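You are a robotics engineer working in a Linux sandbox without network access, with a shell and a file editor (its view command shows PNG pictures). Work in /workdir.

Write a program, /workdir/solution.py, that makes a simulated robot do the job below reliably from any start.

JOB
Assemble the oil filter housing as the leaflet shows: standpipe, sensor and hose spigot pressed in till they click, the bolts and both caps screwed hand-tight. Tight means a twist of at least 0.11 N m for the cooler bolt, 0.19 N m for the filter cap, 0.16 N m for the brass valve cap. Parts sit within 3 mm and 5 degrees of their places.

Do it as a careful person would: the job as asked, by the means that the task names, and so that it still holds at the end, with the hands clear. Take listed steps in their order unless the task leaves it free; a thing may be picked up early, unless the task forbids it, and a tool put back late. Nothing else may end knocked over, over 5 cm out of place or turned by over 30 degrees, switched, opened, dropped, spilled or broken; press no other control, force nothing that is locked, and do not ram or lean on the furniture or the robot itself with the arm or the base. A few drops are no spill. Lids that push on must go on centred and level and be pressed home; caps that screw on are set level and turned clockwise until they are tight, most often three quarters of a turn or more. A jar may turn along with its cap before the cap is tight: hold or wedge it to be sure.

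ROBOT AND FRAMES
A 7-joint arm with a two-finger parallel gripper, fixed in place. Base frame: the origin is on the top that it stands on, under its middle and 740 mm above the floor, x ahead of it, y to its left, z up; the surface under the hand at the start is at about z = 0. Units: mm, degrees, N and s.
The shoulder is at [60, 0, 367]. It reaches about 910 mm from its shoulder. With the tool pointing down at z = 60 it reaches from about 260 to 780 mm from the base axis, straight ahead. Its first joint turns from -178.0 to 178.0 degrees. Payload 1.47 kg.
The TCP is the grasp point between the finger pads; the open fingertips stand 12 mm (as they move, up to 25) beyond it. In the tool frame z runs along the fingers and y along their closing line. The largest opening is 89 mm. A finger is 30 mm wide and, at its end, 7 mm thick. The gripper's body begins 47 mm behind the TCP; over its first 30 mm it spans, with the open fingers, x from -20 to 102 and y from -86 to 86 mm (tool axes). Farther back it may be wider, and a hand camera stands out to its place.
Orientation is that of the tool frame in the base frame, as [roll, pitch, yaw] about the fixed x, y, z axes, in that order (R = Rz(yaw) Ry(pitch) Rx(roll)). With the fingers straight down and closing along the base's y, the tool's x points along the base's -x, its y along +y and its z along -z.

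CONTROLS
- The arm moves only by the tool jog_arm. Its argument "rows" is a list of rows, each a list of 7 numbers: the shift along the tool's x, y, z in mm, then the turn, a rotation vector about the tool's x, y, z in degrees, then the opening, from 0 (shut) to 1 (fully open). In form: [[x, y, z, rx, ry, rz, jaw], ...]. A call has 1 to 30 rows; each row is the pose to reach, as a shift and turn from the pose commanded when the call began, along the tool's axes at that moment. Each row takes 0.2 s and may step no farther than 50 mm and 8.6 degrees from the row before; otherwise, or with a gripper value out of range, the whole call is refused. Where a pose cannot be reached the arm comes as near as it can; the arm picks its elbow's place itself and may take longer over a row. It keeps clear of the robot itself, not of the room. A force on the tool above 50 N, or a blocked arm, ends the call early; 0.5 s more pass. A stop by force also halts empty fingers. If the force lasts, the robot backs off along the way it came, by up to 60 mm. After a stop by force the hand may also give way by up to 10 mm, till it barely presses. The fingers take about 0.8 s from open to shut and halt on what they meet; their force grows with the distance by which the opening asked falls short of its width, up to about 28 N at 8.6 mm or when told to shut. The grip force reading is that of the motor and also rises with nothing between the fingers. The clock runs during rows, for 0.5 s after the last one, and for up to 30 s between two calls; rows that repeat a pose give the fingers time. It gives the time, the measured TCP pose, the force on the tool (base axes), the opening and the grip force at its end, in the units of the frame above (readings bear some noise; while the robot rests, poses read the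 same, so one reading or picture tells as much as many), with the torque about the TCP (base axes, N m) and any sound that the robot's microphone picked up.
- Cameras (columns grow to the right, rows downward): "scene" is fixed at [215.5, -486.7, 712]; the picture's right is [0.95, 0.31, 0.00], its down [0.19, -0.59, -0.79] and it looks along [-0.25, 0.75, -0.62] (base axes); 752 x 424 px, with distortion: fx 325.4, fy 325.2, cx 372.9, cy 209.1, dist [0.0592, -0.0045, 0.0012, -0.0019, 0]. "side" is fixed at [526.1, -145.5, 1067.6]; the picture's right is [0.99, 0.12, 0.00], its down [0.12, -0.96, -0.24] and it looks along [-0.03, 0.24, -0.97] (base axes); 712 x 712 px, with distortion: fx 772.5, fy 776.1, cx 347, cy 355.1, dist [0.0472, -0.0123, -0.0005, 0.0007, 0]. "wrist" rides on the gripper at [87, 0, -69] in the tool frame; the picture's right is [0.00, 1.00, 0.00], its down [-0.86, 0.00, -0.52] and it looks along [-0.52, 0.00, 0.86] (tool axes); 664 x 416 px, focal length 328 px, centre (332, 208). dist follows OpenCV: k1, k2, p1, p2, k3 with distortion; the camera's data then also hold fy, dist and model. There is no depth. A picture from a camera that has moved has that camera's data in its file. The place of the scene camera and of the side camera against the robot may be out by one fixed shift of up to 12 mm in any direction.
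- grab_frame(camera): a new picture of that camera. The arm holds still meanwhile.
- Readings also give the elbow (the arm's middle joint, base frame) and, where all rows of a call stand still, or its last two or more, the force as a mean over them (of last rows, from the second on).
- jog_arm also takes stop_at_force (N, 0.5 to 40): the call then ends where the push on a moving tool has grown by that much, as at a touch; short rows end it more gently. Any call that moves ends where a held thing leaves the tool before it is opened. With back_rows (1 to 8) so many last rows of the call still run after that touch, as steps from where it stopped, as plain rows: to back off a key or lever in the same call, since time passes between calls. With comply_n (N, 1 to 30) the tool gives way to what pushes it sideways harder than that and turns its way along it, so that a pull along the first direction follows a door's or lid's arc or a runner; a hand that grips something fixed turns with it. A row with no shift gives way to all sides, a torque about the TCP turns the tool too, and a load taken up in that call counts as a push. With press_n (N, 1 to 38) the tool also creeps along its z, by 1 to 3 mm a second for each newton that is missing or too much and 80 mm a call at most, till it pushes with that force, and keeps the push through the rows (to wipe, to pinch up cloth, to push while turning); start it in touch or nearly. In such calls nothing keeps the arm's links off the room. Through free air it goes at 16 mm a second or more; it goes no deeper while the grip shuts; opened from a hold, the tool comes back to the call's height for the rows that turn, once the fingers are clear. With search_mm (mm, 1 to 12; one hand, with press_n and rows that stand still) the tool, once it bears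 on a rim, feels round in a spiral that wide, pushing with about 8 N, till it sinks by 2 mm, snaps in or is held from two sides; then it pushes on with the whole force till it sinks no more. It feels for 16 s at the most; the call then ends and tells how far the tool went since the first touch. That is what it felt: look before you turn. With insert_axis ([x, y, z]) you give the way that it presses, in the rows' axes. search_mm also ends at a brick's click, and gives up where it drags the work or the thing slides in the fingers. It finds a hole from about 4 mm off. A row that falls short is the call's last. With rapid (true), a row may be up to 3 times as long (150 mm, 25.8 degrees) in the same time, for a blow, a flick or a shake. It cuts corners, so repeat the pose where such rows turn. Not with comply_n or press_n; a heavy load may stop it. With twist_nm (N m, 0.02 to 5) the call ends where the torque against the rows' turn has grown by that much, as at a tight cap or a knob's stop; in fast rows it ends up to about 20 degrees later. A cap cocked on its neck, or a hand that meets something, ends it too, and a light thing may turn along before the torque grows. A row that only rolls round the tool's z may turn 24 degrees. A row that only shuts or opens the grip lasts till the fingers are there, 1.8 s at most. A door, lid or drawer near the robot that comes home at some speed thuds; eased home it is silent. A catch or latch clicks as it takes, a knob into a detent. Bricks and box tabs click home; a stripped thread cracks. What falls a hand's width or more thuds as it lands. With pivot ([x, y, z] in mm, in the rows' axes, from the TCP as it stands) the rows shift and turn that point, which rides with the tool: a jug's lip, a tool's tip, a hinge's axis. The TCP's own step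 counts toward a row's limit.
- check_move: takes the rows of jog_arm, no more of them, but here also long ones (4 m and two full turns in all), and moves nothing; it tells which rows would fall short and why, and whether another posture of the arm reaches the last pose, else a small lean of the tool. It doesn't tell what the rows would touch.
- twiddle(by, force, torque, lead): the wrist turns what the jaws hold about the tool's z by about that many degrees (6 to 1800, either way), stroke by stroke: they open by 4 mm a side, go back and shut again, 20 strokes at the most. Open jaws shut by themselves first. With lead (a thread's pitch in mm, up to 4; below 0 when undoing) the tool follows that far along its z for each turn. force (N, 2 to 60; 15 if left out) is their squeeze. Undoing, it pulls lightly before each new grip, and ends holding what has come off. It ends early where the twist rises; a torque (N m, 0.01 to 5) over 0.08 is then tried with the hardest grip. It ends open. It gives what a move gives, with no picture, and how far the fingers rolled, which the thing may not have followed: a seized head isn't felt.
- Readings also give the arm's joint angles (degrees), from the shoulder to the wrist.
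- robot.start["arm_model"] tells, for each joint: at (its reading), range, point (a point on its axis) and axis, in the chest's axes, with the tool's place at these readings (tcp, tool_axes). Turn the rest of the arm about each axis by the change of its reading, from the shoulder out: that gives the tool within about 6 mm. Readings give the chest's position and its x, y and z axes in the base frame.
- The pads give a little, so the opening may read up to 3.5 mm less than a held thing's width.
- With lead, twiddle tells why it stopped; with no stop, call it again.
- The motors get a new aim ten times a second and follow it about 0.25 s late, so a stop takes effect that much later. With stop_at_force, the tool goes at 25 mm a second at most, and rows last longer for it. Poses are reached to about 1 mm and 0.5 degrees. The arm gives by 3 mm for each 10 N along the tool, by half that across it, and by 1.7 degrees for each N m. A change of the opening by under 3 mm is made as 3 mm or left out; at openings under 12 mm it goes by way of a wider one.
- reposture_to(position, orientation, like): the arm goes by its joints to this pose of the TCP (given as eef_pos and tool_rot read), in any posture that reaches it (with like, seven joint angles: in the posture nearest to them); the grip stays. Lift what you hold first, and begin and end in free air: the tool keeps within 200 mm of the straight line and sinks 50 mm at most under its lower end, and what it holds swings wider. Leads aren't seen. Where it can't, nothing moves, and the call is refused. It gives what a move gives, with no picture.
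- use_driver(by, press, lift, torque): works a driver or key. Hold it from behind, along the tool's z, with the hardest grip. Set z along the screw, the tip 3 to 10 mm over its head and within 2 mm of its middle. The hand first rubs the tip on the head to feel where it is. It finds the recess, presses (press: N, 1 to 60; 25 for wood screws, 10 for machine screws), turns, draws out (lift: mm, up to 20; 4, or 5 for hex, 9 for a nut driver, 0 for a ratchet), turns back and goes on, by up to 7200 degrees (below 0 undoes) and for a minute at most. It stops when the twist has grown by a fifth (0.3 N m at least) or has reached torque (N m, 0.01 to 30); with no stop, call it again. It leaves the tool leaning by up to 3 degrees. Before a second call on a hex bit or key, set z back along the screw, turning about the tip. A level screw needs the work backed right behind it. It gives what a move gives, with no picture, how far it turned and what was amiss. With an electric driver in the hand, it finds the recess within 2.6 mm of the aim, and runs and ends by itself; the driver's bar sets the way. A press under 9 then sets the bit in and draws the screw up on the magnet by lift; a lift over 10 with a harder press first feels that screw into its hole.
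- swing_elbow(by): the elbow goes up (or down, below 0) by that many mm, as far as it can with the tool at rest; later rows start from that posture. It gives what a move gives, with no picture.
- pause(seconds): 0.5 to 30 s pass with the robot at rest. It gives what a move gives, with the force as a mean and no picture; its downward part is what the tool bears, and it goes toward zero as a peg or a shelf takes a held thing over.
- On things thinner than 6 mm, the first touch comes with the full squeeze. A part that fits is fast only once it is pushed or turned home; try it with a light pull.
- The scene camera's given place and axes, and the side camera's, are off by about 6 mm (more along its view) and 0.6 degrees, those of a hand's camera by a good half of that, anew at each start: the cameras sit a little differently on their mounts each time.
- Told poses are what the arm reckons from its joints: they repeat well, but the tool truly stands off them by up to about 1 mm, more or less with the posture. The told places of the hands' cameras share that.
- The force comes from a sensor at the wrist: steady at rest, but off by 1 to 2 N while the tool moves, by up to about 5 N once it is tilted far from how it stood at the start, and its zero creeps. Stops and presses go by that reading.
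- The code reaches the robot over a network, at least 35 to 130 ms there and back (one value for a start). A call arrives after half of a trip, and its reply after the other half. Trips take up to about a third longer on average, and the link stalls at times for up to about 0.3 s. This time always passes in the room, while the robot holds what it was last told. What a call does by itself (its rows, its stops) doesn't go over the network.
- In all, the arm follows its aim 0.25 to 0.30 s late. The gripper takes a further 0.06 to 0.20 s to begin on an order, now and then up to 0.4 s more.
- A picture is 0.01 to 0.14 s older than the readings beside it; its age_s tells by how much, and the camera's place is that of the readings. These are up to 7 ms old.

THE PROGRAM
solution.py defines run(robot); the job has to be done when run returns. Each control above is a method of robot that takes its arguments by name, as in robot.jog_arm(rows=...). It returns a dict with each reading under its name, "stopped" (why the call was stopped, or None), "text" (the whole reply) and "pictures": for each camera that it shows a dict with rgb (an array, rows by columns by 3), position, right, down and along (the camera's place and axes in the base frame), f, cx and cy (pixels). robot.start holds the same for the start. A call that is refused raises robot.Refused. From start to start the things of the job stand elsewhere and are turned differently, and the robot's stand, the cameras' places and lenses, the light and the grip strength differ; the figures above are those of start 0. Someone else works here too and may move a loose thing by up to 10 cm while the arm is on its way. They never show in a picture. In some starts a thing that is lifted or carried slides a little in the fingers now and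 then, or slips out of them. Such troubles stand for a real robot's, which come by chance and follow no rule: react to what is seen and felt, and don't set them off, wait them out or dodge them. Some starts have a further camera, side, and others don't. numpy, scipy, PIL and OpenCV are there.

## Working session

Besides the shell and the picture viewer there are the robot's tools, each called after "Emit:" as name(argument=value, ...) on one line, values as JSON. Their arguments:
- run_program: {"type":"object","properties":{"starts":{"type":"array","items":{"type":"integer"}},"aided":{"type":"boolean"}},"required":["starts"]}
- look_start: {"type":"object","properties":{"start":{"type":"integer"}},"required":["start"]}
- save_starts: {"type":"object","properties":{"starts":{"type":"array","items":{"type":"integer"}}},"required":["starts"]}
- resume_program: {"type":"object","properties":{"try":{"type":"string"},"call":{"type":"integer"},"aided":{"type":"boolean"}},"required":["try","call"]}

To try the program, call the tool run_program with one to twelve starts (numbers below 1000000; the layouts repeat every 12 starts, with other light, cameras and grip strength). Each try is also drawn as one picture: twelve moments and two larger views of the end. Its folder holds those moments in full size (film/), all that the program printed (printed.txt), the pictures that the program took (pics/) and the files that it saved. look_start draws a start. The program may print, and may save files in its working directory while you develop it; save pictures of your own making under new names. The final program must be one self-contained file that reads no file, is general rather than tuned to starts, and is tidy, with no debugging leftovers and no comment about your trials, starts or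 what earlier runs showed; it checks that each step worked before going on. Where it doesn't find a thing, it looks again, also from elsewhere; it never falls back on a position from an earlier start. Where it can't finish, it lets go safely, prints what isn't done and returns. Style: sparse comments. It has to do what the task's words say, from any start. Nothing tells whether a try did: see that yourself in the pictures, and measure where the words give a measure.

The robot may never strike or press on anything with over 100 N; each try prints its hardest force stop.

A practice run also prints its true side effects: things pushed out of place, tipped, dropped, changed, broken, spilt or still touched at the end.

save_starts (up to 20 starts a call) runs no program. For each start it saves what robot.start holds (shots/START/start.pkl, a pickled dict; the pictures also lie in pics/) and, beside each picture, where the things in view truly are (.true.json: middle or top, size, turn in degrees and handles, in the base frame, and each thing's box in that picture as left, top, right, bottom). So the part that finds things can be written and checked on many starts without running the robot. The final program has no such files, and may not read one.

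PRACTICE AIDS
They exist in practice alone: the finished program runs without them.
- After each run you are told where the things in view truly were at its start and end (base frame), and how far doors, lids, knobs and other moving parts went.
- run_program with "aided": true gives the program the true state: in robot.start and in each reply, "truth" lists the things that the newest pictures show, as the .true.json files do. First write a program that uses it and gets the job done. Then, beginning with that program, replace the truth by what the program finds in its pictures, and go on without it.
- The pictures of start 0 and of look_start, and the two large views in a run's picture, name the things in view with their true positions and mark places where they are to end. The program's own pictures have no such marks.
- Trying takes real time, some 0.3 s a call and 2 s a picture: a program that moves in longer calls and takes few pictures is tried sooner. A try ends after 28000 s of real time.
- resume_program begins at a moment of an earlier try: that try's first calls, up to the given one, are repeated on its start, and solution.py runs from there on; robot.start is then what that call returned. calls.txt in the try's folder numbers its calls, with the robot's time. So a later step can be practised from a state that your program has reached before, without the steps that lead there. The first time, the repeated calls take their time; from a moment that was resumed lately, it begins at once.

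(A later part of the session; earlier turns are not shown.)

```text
truly, at the end (base frame, mm): large orange seal middle [470.0, -262.0, 33.0], turned -45.0 degrees; small green seal middle [546.0, -338.0, 33.0], turned -45.0 degrees; small green seal middle [584.0, -376.0, 33.0], turned -45.0 degrees; large orange seal middle [508.0, -300.0, 33.0], turned -45.0 degrees; new oil cooler middle [167.0, -145.0, 24.0], turned -152.0 degrees; oil filter middle [247.0, 110.0, 36.0], turned 81.0 degrees; valve piston middle [543.0, -188.0, 35.0], turned -45.0 degrees; valve spring middle [658.0, -303.0, 31.0], turned -45.0 degrees; cooler bolt middle [537.0, -41.0, 9.0], turned 169.0 degrees; cooler bolt middle [345.0, -266.0, 9.0], turned 8.0 degrees; cooler bolt middle [603.0, -65.0, 9.0], turned -45.0 degrees; cooler bolt middle [571.0, -498.0, 9.0], turned 166.0 degrees; white standpipe middle [402.0, -248.0, 13.0], turned -76.0 degrees; filter cap middle [225.0, 330.0, 31.0], turned 97.0 degrees; brass valve cap middle [656.0, -228.0, 48.0], turned -45.0 degrees; oil pressure sensor middle [441.0, 53.0, 11.0], turned -59.0 degrees
leaflet score 0.66
[16] calibration [-2.23 -0.61 -4.05  0.03  0.25  0.17  1.08 -1.2  -0.09 -0.05] 5 0.24 0.14
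[16] calibration [-2.25 -0.61 -4.05  0.03  0.25  0.17 -0.   -0.   -0.09 -0.  ] 5 0.24 0.14
[18] station [417.39 -84.91   0.  ] -44.879489536046044 rack 1.0
[18] found standpipe 0.95 5 [ 403.   -248.6    12.29]
[18] found brass cap 0.88 5 [ 656.52 -227.69   44.53]
[18] found sensor 0.88 5 [440.65  52.98  10.5 ]
[18] found orange seal 0.9 5 [ 469.92 -261.95   32.83]
[18] found orange seal 0.9 4 [ 508.1  -300.15   32.66]
[18] found green seal 0.93 3 [ 546.42 -338.7    32.6 ]
[18] found spigot 0.93 5 [ 328.6  -200.24   11.32]
[18] found piston 0.93 5 [ 543.4  -188.15   34.23]
[18] found bolt 0.9 5 [537.65 -41.05   7.51]
[18] found bolt 0.89 5 [ 345.58 -266.61    7.99]
[18] found bolt 0.89 5 [603.72 -65.11   7.43]
[18] found cooler 0.97 2 [ 166.37 -145.81   23.9 ]
[18] found green seal 0.93 1 [ 584.48 -376.84   33.6 ]
[22] examined spring 0.87 0.0 [ 657.88 -302.12   28.07]
[22] found bolt 0.85 2 [ 571.52 -499.76    7.13]
[27] examined filter 0.78 0.88 [247.95 108.93  36.11]
[46] examined filter cap 0.68 0.83 [224.94 329.75  30.81]
[67] found spring 0.88 4 [ 657.84 -302.66   28.7 ]
[67] ok True [] views 24 cpu 56
[68] [('standpipe', 1), ('brass cap', 4), ('sensor', 1), ('orange seal', 0), ('orange seal', 0), ('green seal', 1), ('piston', 1), ('bolt', 2), ('bolt', 1), ('bolt', 2), ('cooler', 1), ('green seal', 1), ('bolt', 3), ('filter', 1), ('filter cap', 0), ('spring', 2)]

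start 31: the program ran to its end; ended at 110 s after 42 calls; force stops 0; side effects: none; picture: runs/012_start31/film.png
truly, at the start (base frame, mm): large orange seal middle [576.0, 100.0, 33.0], turned 0.0 degrees; small green seal middle [684.0, 100.0, 33.0], turned 0.0 degrees; small green seal middle [738.0, 100.0, 33.0], turned 0.0 degrees; large orange seal middle [630.0, 100.0, 33.0], turned 0.0 degrees; new oil cooler middle [290.0, -49.0, 24.0], turned 89.0 degrees; oil filter middle [118.0, 305.0, 36.0], turned 154.0 degrees; valve piston middle [576.0, 204.0, 35.0], turned 0.0 degrees; valve spring middle [738.0, 204.0, 31.0], turned 0.0 degrees; cooler bolt middle [640.0, -69.0, 9.0], turned 106.0 degrees; cooler bolt middle [683.0, 383.0, 9.0], turned -29.0 degrees; cooler bolt middle [522.0, 135.0, 7.0], turned 14.0 degrees; cooler bolt middle [504.0, 178.0, 11.0], turned -10.0 degrees; white standpipe middle [823.0, 192.0, 13.0], turned -31.0 degrees; filter cap middle [5.0, 394.0, 31.0], turned 11.0 degrees; brass valve cap middle [684.0, 256.0, 48.0], turned 0.0 degrees; oil pressure sensor middle [469.0, 265.0, 11.0], turned 106.0 degrees
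truly, at the end (base frame, mm): large orange seal middle [576.0, 100.0, 33.0], turned 0.0 degrees; small green seal middle [684.0, 100.0, 33.0], turned 0.0 degrees; small green seal middle [738.0, 100.0, 33.0], turned 0.0 degrees; large orange seal middle [630.0, 100.0, 33.0], turned 0.0 degrees; new oil cooler middle [290.0, -49.0, 24.0], turned 89.0 degrees; oil filter middle [118.0, 305.0, 36.0], turned 154.0 degrees; valve piston middle [576.0, 204.0, 35.0], turned 0.0 degrees; valve spring middle [738.0, 204.0, 31.0], turned 0.0 degrees; cooler bolt middle [640.0, -69.0, 9.0], turned 106.0 degrees; cooler bolt middle [683.0, 383.0, 9.0], turned -29.0 degrees; cooler bolt middle [522.0, 135.0, 7.0], turned 14.0 degrees; cooler bolt middle [504.0, 178.0, 11.0], turned -10.0 degrees; white standpipe middle [823.0, 192.0, 13.0], turned -31.0 degrees; filter cap middle [5.0, 394.0, 31.0], turned 11.0 degrees; brass valve cap middle [684.0, 256.0, 48.0], turned 0.0 degrees; oil pressure sensor middle [469.0, 265.0, 11.0], turned 106.0 degrees
leaflet score 0.63
[18] calibration [-1.29 -0.21 -5.33 -0.4  -0.13  0.03 -1.64 -2.12 -0.08 -0.12] 5 0.28 0.12
[18] calibration [-1.14 -0.63 -5.33 -0.5  -0.17  0.03 -0.    0.01 -0.1  -0.02] 5 0.28 0.13
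[20] station [405.46 184.88   0.  ] -0.15932835039595025 rack 1.0
[20] found sensor 0.85 5 [469.38 264.79  11.09]
[20] found orange seal 0.87 5 [576.54  99.15  33.52]
[20] found orange seal 0.88 5 [630.41  99.08  33.37]
[20] found green seal 0.9 5 [684.52  98.97  33.33]
[20] found piston 0.89 4 [576.24 203.22  34.72]
[20] found bolt 0.81 5 [503.53 177.74   9.89]
[20] found spigot 0.93 5 [389.9   30.14  10.74]
[20] found cooler 0.97 3 [289.69 -50.    23.68]
[20] found bolt 0.94 1 [639.03 -69.63   7.92]
[24] examined green seal 0.88 0.9 [738.13  99.38  33.3 ]
[24] found standpipe 0.95 1 [823.27 190.7   13.57]
[28] examined spring 0.81 0.85 [737.96 203.37  28.71]
[28] found brass cap 0.81 4 [684.01 255.35  44.83]
[28] found bolt 0.8 2 [683.43 383.05   8.33]
[33] examined bolt 0.79 0.82 [521.95 135.5    6.59]
[41] examined filter cap 0.82 0.84 [  6.04 393.64  30.48]
[41] found filter 0.82 4 [118.49 304.44  36.09]
[41] ok True [] views 17 cpu 61
[42] [('sensor', 0), ('orange seal', 1), ('orange seal', 1), ('green seal', 1), ('piston', 1), ('bolt', 1), ('cooler', 1), ('bolt', 2), ('green seal', 1), ('standpipe', 1), ('spring', 2), ('brass cap', 3), ('bolt', 1), ('bolt', 1), ('filter cap', 1), ('filter', 1)]

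start 32: the program ran to its end; ended at 236 s after 100 calls; force stops 0; side effects: none; picture: runs/012_start32/film.png
truly, at the start (base frame, mm): large orange seal middle [226.0, 434.0, 33.0], turned 45.0 degrees; small green seal middle [303.0, 511.0, 33.0], turned 45.0 degrees; small green seal middle [341.0, 549.0, 33.0], turned 45.0 degrees; large orange seal middle [264.0, 472.0, 33.0], turned 45.0 degrees; new oil cooler middle [-239.0, 90.0, 24.0], turned -121.0 degrees; oil filter middle [-71.0, 443.0, 36.0], turned 72.0 degrees; valve piston middle [153.0, 508.0, 35.0], turned 45.0 degrees; valve spring middle [267.0, 622.0, 31.0], turned 45.0 degrees; cooler bolt middle [226.0, 257.0, 9.0], turned 79.0 degrees; cooler bolt middle [116.0, 647.0, 9.0], turned -91.0 degrees; cooler bolt middle [394.0, 586.0, 9.0], turned -163.0 degrees; cooler bolt middle [464.0, 577.0, 9.0], turned -113.0 degrees; white standpipe middle [302.0, 688.0, 13.0], turned -72.0 degrees; filter cap middle [-213.0, 305.0, 31.0], turned 97.0 degrees; brass valve cap middle [192.0, 621.0, 48.0], turned 45.0 degrees; oil pressure sensor middle [254.0, 301.0, 11.0], turned 106.0 degrees
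truly, at the end (base frame, mm): large orange seal middle [226.0, 434.0, 33.0], turned 45.0 degrees; small green seal middle [303.0, 511.0, 33.0], turned 45.0 degrees; small green seal middle [341.0, 549.0, 33.0], turned 45.0 degrees; large orange seal middle [264.0, 472.0, 33.0], turned 45.0 degrees; new oil cooler middle [-239.0, 90.0, 24.0], turned -121.0 degrees; oil filter middle [-71.0, 443.0, 36.0], turned 72.0 degrees; valve piston middle [153.0, 508.0, 35.0], turned 45.0 degrees; valve spring middle [267.0, 622.0, 31.0], turned 45.0 degrees; cooler bolt middle [226.0, 257.0, 9.0], turned 79.0 degrees; cooler bolt middle [116.0, 647.0, 9.0], turned -91.0 degrees; cooler bolt middle [394.0, 586.0, 9.0], turned -163.0 degrees; cooler bolt middle [464.0, 577.0, 9.0], turned -113.0 degrees; white standpipe middle [302.0, 688.0, 13.0], turned -72.0 degrees; filter cap middle [-213.0, 305.0, 31.0], turned 97.0 degrees; brass valve cap middle [192.0, 621.0, 48.0], turned 45.0 degrees; oil pressure sensor middle [254.0, 301.0, 11.0], turned 106.0 degrees
leaflet score 0.61
[18] calibration [-1.09 -2.31 -4.13 -0.05 -0.24 -0.14 -2.41 -0.99 -0.25  0.15] 5 0.26 0.11
[18] calibration [-0.82 -2.3  -4.16 -0.05 -0.3  -0.2  -0.02 -0.01 -0.25  0.04] 5 0.27 0.11
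[20] station [ 49.16 382.04   0.  ] 45.083084154187446 rack 1.0
[20] found brass cap 0.85 4 [192.23 621.02  46.06]
[20] found orange seal 0.85 4 [225.77 434.68  33.44]
[20] found orange seal 0.86 4 [263.95 473.    34.31]
[20] found spigot 0.86 3 [163.7  214.44  11.05]
[20] found piston 0.95 1 [264.88 620.03  35.01]
[20] found bolt 0.9 1 [115.28 649.08   7.96]
[20] found bolt 0.85 5 [225.95 257.26   8.1 ]
[20] found green seal 0.88 1 [301.98 510.75  32.81]
[20] found standpipe 0.93 1 [300.93 688.37  14.19]
[24] examined green seal 0.87 0.89 [340.01 549.09  32.78]
[24] found bolt 0.89 2 [393.67 587.11   7.56]
[24] found bolt 0.83 2 [464.08 577.34   7.42]
[28] examined filter 0.76 0.89 [-71.8  443.12  36.31]
[34] examined sensor 0.73 0.8 [253.71 300.92  11.08]
[49] examined cooler 0.88 0.89 [-239.06   90.2    24.66]
[72] found filter cap 0.82 3 [-213.07  305.86   29.49]
[99] ok False ['spring'] views 25 cpu 73
[100] [('brass cap', 2), ('orange seal', 1), ('orange seal', 2), ('piston', 158), ('bolt', 2), ('bolt', 1), ('green seal', 1), ('standpipe', 2), ('green seal', 1), ('bolt', 2), ('bolt', 2), ('filter', 1), ('sensor', 0), ('cooler', 1), ('filter cap', 2)]

start 33: the program ran to its end; ended at 473 s after 272 calls; force stops 0; side effects: none; picture: runs/012_start33/film.png
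truly, at the start (base frame, mm): large orange seal middle [567.0, 197.0, 33.0], turned 0.0 degrees; small green seal middle [675.0, 197.0, 33.0], turned 0.0 degrees; small green seal middle [729.0, 197.0, 33.0], turned 0.0 degrees; large orange seal middle [621.0, 197.0, 33.0], turned 0.0 degrees; new oil cooler middle [63.0, 274.0, 24.0], turned 24.0 degrees; oil filter middle [352.0, 101.0, 36.0], turned -106.0 degrees; valve piston middle [567.0, 301.0, 35.0], turned 0.0 degrees; valve spring middle [729.0, 301.0, 31.0], turned 0.0 degrees; cooler bolt middle [341.0, 173.0, 9.0], turned -90.0 degrees; cooler bolt middle [607.0, 546.0, 9.0], turned 51.0 degrees; cooler bolt middle [718.0, 137.0, 9.0], turned 24.0 degrees; cooler bolt middle [381.0, 412.0, 9.0], turned 47.0 degrees; white standpipe middle [521.0, 262.0, 13.0], turned 179.0 degrees; filter cap middle [255.0, 376.0, 31.0], turned -93.0 degrees; brass valve cap middle [675.0, 353.0, 48.0], turned 0.0 degrees; oil pressure sensor middle [810.0, 261.0, 11.0], turned 133.0 degrees
truly, at the end (base frame, mm): large orange seal middle [567.0, 197.0, 33.0], turned 0.0 degrees; small green seal middle [675.0, 197.0, 33.0], turned 0.0 degrees; small green seal middle [729.0, 197.0, 33.0], turned 0.0 degrees; large orange seal middle [621.0, 197.0, 33.0], turned 0.0 degrees; new oil cooler middle [63.0, 274.0, 24.0], turned 24.0 degrees; oil filter middle [352.0, 101.0, 36.0], turned -106.0 degrees; valve piston middle [567.0, 301.0, 35.0], turned 0.0 degrees; valve spring middle [729.0, 301.0, 31.0], turned 0.0 degrees; cooler bolt middle [341.0, 173.0, 9.0], turned -90.0 degrees; cooler bolt middle [607.0, 546.0, 9.0], turned 51.0 degrees; cooler bolt middle [718.0, 137.0, 9.0], turned 24.0 degrees;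 cooler bolt middle [381.0, 412.0, 9.0], turned 47.0 degrees; white standpipe middle [521.0, 262.0, 13.0], turned 179.0 degrees; filter cap middle [255.0, 376.0, 31.0], turned -93.0 degrees; brass valve cap middle [675.0, 353.0, 48.0], turned 0.0 degrees; oil pressure sensor middle [810.0, 261.0, 11.0], turned 133.0 degrees
.75 135.96   8.52]
[34] examined spring 0.85 0.89 [729.19 299.59  29.65]
[41] examined bolt 0.77 0.84 [341.33 172.88   8.15]
[47] examined bolt 0.78 0.45 [ 33.66 209.53   8.31]
[53] examined bolt 0.66 0.7 [276.33 330.48  16.05]
[58] examined bolt 0.66 0.46 [ 77.65 226.28   8.55]
[63] examined bolt 0.65 0.54 [324.88 336.8   15.81]
[72] examined bolt 0.64 0.61 [276.7  358.18   8.01]
[77] examined bolt 0.63 0.47 [ 57.87 219.82   5.31]
[84] examined bolt 0.63 0.43 [1047.76  300.76    8.51]
[93] examined bolt 0.63 0.64 [289.69 333.79  13.6 ]
[97] examined bolt 0.65 0.61 [459.06 336.9   16.45]
[102] examined bolt 0.62 0.64 [373.75 189.89  13.14]
[108] examined bolt 0.62 0.44 [1048.21  347.25    8.27]
[115] examined bolt 0.61 0.63 [379.53 338.53  15.64]
[122] examined bolt 0.6 0.64 [303.86 338.76  14.89]
[129] examined bolt 0.6 0.43 [1047.88  268.26    8.5 ]
[133] examined bolt 0.59 0.43 [1037.61  369.2     8.61]
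[140] examined bolt 0.59 0.0 [489.35 323.88  13.32]
[145] examined bolt 0.59 0.44 [1045.42  248.12    8.03]
[149] examined bolt 0.58 0.41 [1047.31  194.7     7.93]
[153] examined bolt 0.57 0.44 [1045.19  323.69    9.51]
[162] examined bolt 0.56 0.0 [216.65 203.48  14.97]
[168] examined bolt 0.56 0.0 [125.91 321.75   3.6 ]
[174] examined bolt 0.57 0.0 [231.03 374.86   8.5 ]
[180] examined bolt 0.68 0.0 [579.79 384.34   7.49]
[186] examined bolt 0.6 0.68 [313.8  335.34  15.93]
[191] examined bolt 0.57 0.58 [476.87 335.48  13.07]
[196] examined bolt 0.56 0.38 [506.21 244.15   6.76]
[201] examined bolt 0.58 0.0 [505.9  278.17   7.63]
[206] examined bolt 0.56 0.52 [442.49 333.41  14.98]
[215] examined bolt 0.55 0.47 [133.39 314.71  10.67]
[219] examined bolt 0.55 0.59 [399.59 336.35  13.71]
[224] examined bolt 0.55 0.56 [416.81 337.29  15.09]
[229] examined bolt 0.54 0.53 [-53.13 257.5    5.98]
[237] examined bolt 0.54 0.47 [291.25 348.04   5.12]
[242] examined bolt 0.54 0.42 [219.1  334.6   17.96]
[249] examined bolt 0.53 0.49 [1037.86  398.11    7.85]
[255] examined bolt 0.53 0.0 [723.84 382.15   8.23]
[260] examined bolt 0.63 0.54 [623.1  385.2    8.89]
[265] examined bolt 0.58 0.58 [682.43 384.2    6.58]
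[271] examined bolt 0.67 0.0 [568.16 381.74   8.12]
[271] ok True [] views 96 cpu 153
[272] [('filter', 1), ('standpipe', 1), ('brass cap', 2), ('orange seal', 1), ('orange seal', 1), ('green seal', 1), ('green seal', 1), ('piston', 1), ('cooler', 2), ('filter cap', 1), ('sensor', 1), ('bolt', 1), ('spring', 2), ('bolt', 1), ('bolt', 133), ('bolt', 102)]

start 34: the program ran to its end; ended at 219 s after 124 calls; force stops 0; side effects: none; picture: runs/012_start34/film.png
truly, at the start (base frame, mm): large orange seal middle [417.0, 197.0, 33.0], turned 0.0 degrees; small green seal middle [525.0, 197.0, 33.0], turned 0.0 degrees; small green seal middle [579.0, 197.0, 33.0], turned 0.0 degrees; large orange seal middle [471.0, 197.0, 33.0], turned 0.0 degrees; new oil cooler middle [14.0, 393.0, 24.0], turned 3.0 degrees; oil filter middle [226.0, 415.0, 36.0], turned -45.0 degrees; valve piston middle [417.0, 301.0, 35.0], turned 0.0 degrees; valve spring middle [579.0, 301.0, 31.0], turned 0.0 degrees; cooler bolt middle [216.0, 366.0, 9.0], turned -84.0 degrees; cooler bolt middle [564.0, 110.0, 9.0], turned -155.0 degrees; cooler bolt middle [529.0, 440.0, 9.0], turned 31.0 degrees; cooler bolt middle [655.0, 324.0, 9.0], turned 123.0 degrees; white standpipe middle [359.0, 365.0, 13.0], turned 54.0 degrees; filter cap middle [-160.0, 391.0, 31.0], turned -33.0 degrees; brass valve cap middle [525.0, 353.0, 48.0], turned 0.0 degrees; oil pressure sensor middle [666.0, 241.0, 11.0], turned 177.0 degrees
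truly, at the end (base frame, mm): large orange seal middle [417.0, 197.0, 33.0], turned 0.0 degrees; small green seal middle [525.0, 197.0, 33.0], turned 0.0 degrees; small green seal middle [579.0, 197.0, 33.0], turned 0.0 degrees; large orange seal middle [471.0, 197.0, 33.0], turned 0.0 degrees; new oil cooler middle [14.0, 393.0, 24.0], turned 3.0 degrees; oil filter middle [226.0, 415.0, 36.0], turned -45.0 degrees; valve piston middle [417.0, 301.0, 35.0], turned 0.0 degrees; valve spring middle [579.0, 301.0, 31.0], turned 0.0 degrees; cooler bolt middle [216.0, 366.0, 9.0], turned -84.0 degrees; cooler bolt middle [564.0, 110.0, 9.0], turned -155.0 degrees; cooler bolt middle [529.0, 440.0, 9.0], turned 31.0 degrees; cooler bolt middle [655.0, 324.0, 9.0], turned 123.0 degrees; white standpipe middle [359.0, 365.0, 13.0], turned 54.0 degrees; filter cap middle [-160.0, 391.0, 31.0], turned -33.0 degrees; brass valve cap middle [525.0, 353.0, 48.0], turned 0.0 degrees; oil pressure sensor middle [666.0, 241.0, 11.0], turned 177.0 degrees
leaflet score 0.62
[19] calibration [ 0.23 -1.23  2.11  0.12 -0.16 -0.03  0.02  1.96 -0.55  0.11] 5 0.22 0.18
[19] calibration [ 0.23 -1.22  2.1   0.12 -0.16 -0.02  0.   -0.   -0.55 -0.  ] 5 0.23 0.18
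[22] station [256.27 284.81   0.  ] -0.16888296972852504 rack 1.0
[22] found standpipe 0.95 5 [360.21 364.38  12.39]
[22] found brass cap 0.85 3 [526.27 351.83  44.85]
[22] found orange seal 0.88 4 [417.79 196.51  32.13]
[22] found orange seal 0.87 4 [471.69 196.5   32.16]
[22] found green seal 0.92 2 [525.79 195.87  32.45]
[22] found green seal 0.92 1 [579.98 196.26  33.08]
[22] found spigot 0.9 5 [229.06  97.87  10.25]
[22] found piston 0.91 5 [418.33 300.26  34.29]
[22] found bolt 0.88 5 [216.97 366.39   8.56]
[22] found cooler 0.9 1 [ 13.3  393.71  23.11]
[22] found bolt 0.92 1 [530.64 439.56   8.19]
[26] examined spring 0.88 0.0 [580.5  300.34  27.26]
[26] found bolt 0.87 2 [656.88 323.2    6.61]
[26] found sensor 0.82 2 [667.51 239.99  10.64]
[26] found bolt 0.85 2 [565.38 109.2    7.43]
[30] examined filter 0.75 0.9 [227.44 415.96  34.97]
[32] found filter cap 0.93 1 [-159.77  391.78   29.74]
  route: reposture_to was refused: it found no way there; nothing moved
  route: reposture_to was refused: it found no way there; nothing moved
[121] ok False ['spring'] views 28 cpu 64
[122] [('standpipe', 1), ('brass cap', 4), ('orange seal', 1), ('orange seal', 1), ('green seal', 1), ('green seal', 1), ('piston', 2), ('bolt', 1), ('cooler', 1), ('bolt', 2), ('bolt', 3), ('sensor', 2), ('bolt', 2), ('filter', 2), ('filter cap', 2)]

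start 35: the program ran to its end; ended at 577 s after 248 calls; force stops 0; side effects: none; picture: runs/012_start35/film.png
truly, at the start (base frame, mm): large orange seal middle [628.0, 79.0, 33.0], turned 0.0 degrees; small green seal middle [736.0, 79.0, 33.0], turned 0.0 degrees; small green seal middle [790.0, 78.0, 33.0], turned 0.0 degrees; large orange seal middle [682.0, 79.0, 33.0], turned 0.0 degrees; new oil cooler middle [209.0, 113.0, 24.0], turned 27.0 degrees; oil filter middle [248.0, 257.0, 36.0], turned 21.0 degrees; valve piston middle [628.0, 183.0, 35.0], turned 0.0 degrees; valve spring middle [790.0, 182.0, 31.0], turned 0.0 degrees; cooler bolt middle [369.0, 186.0, 17.0], turned 171.0 degrees; cooler bolt middle [865.0, 129.0, 9.0], turned -120.0 degrees; cooler bolt middle [475.0, 315.0, 9.0], turned -101.0 degrees; cooler bolt middle [751.0, 358.0, 9.0], turned -112.0 degrees; white standpipe middle [747.0, -17.0, 13.0], turned 70.0 degrees; filter cap middle [52.0, 308.0, 31.0], turned 25.0 degrees; brass valve cap middle [736.0, 235.0, 48.0], turned 0.0 degrees; oil pressure sensor middle [761.0, 27.0, 11.0], turned -55.0 degrees
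truly, at the end (base frame, mm): large orange seal middle [628.0, 79.0, 33.0], turned 0.0 degrees; small green seal middle [736.0, 79.0, 33.0], turned 0.0 degrees; small green seal middle [790.0, 78.0, 33.0], turned 0.0 degrees; large orange seal middle [682.0, 79.0, 33.0], turned 0.0 degrees; new oil cooler middle [209.0, 113.0, 24.0], turned 27.0 degrees; oil filter middle [248.0, 257.0, 36.0], turned 21.0 degrees; valve piston middle [628.0, 183.0, 35.0], turned 0.0 degrees; valve spring middle [790.0, 182.0, 31.0], turned 0.0 degrees; cooler bolt middle [369.0, 186.0, 17.0], turned 171.0 degrees; cooler bolt middle [865.0, 129.0, 9.0], turned -120.0 degrees; cooler bolt middle [475.0, 315.0, 9.0], turned -101.0 degrees; cooler bolt middle [751.0, 358.0, 9.0], turned -112.0 degrees; white standpipe middle [747.0, -17.0, 13.0], turned 70.0 degrees; filter cap middle [52.0, 308.0, 31.0], turned 25.0 degrees; brass valve cap middle [736.0, 235.0, 48.0], turned 0.0 degrees; oil pressure sensor middle [761.0, 27.0, 11.0], turned -55.0 degrees
olt 0.73 0.7 [368.22 189.01  13.46]
[49] found brass cap 0.87 5 [735.72 235.48  44.67]
[54] examined bolt 0.71 0.56 [629.75 267.67   8.11]
[60] examined bolt 0.7 0.53 [316.4  278.72  18.32]
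[60] examined bolt 0.69 0.72 [1148.13  311.47    8.23]
[64] examined bolt 0.68 0.52 [352.41 285.57  15.96]
[64] found filter cap 0.81 5 [ 51.15 308.08  31.6 ]
[69] examined bolt 0.65 0.58 [724.3  267.2    7.53]
[75] examined bolt 0.65 0.56 [568.36 286.14  17.35]
[80] examined bolt 0.65 0.59 [461.04 289.83  14.2 ]
[85] examined bolt 0.64 0.0 [602.1  266.77  15.33]
[90] examined bolt 0.67 0.63 [616.73 267.76   8.13]
[95] examined bolt 0.64 0.59 [507.66 290.79  16.42]
[100] examined bolt 0.64 0.51 [433.97 290.56  16.13]
[106] examined bolt 0.64 0.59 [153.83 133.98   5.87]
[112] examined bolt 0.64 0.22 [473.32 -94.34   8.56]
[119] examined bolt 0.63 0.48 [ 30.96 334.     5.02]
[127] examined bolt 0.62 0.24 [ 141.43 -136.66    8.27]
[134] examined bolt 0.62 0.0 [787.85 266.5    7.09]
[139] examined bolt 0.62 0.6 [582.57 284.41  16.37]
[144] examined bolt 0.61 0.56 [771.52 267.68   8.68]
[151] examined bolt 0.61 0.53 [365.84 285.14  16.46]
[156] examined bolt 0.61 0.6 [539.26 286.4   16.58]
[161] examined bolt 0.61 0.0 [412.55 287.24  12.53]
[161] examined bolt 0.6 0.56 [1139.61  273.41    8.33]
[161] examined bolt 0.6 0.61 [1139.57  198.94    8.23]
[167] examined bolt 0.6 0.42 [737.8   -1.71   6.77]
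[171] examined bolt 0.59 0.55 [595.55 254.5   16.69]
[177] examined bolt 0.59 0.36 [197.94 282.43   7.78]
[183] examined bolt 0.59 0.43 [216.97 255.72   7.98]
[189] examined bolt 0.62 0.6 [145.36 130.85   8.47]
[194] examined bolt 0.59 0.55 [199.65 159.77   9.43]
[198] examined bolt 0.58 0.64 [486.84 286.72  15.15]
[202] examined bolt 0.58 0.0 [556.24 284.29  10.99]
[207] examined bolt 0.57 0.56 [517.52 286.74  15.98]
[212] examined bolt 0.59 0.56 [528.19 289.73  13.07]
[216] examined bolt 0.57 0.61 [469.36 287.67  19.58]
[220] examined bolt 0.57 0.58 [357.24 189.63  17.27]
[228] examined bolt 0.57 0.41 [ 21.31 268.06   9.28]
[235] examined bolt 0.57 0.56 [711.06 267.05   7.75]
[241] examined bolt 0.57 0.49 [190.44 155.44   7.41]
[247] examined bolt 0.57 0.58 [754.69 267.69   7.84]
[247] ok True [] views 91 cpu 183
[248] [('bolt', 2), ('piston', 1), ('orange seal', 1), ('orange seal', 1), ('green seal', 1), ('bolt', 2), ('cooler', 3), ('standpipe', 1), ('green seal', 1), ('bolt', 1), ('sensor', 0), ('spring', 3), ('filter', 1), ('brass cap', 3), ('filter cap', 1), ('bolt', 337)]
```

```bash
cd /workdir; wc -l src/*.py *.py
```

```text
   163 src/a_base.py
   241 src/b_world.py
   309 src/c_motion.py
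   301 src/d_vision.py
   230 src/e_parts.py
   168 src/f_arm.py
   188 src/g_find.py
   284 src/h_plan.py
   105 src/j_job.py
    21 src/y_debug.py
     8 build.py
    40 carve.py
    34 dev.py
    66 head.py
    12 kin0.py
    54 meas.py
  2020 solution.py
    33 t_det.py
    21 t_ik.py
     8 t_plan.py
    37 t_prof.py
    33 t_station.py
    15 t_why.py
    63 util.py
    10 x_find.py
    27 x_survey.py
    54 x_try.py
  4545 total
```

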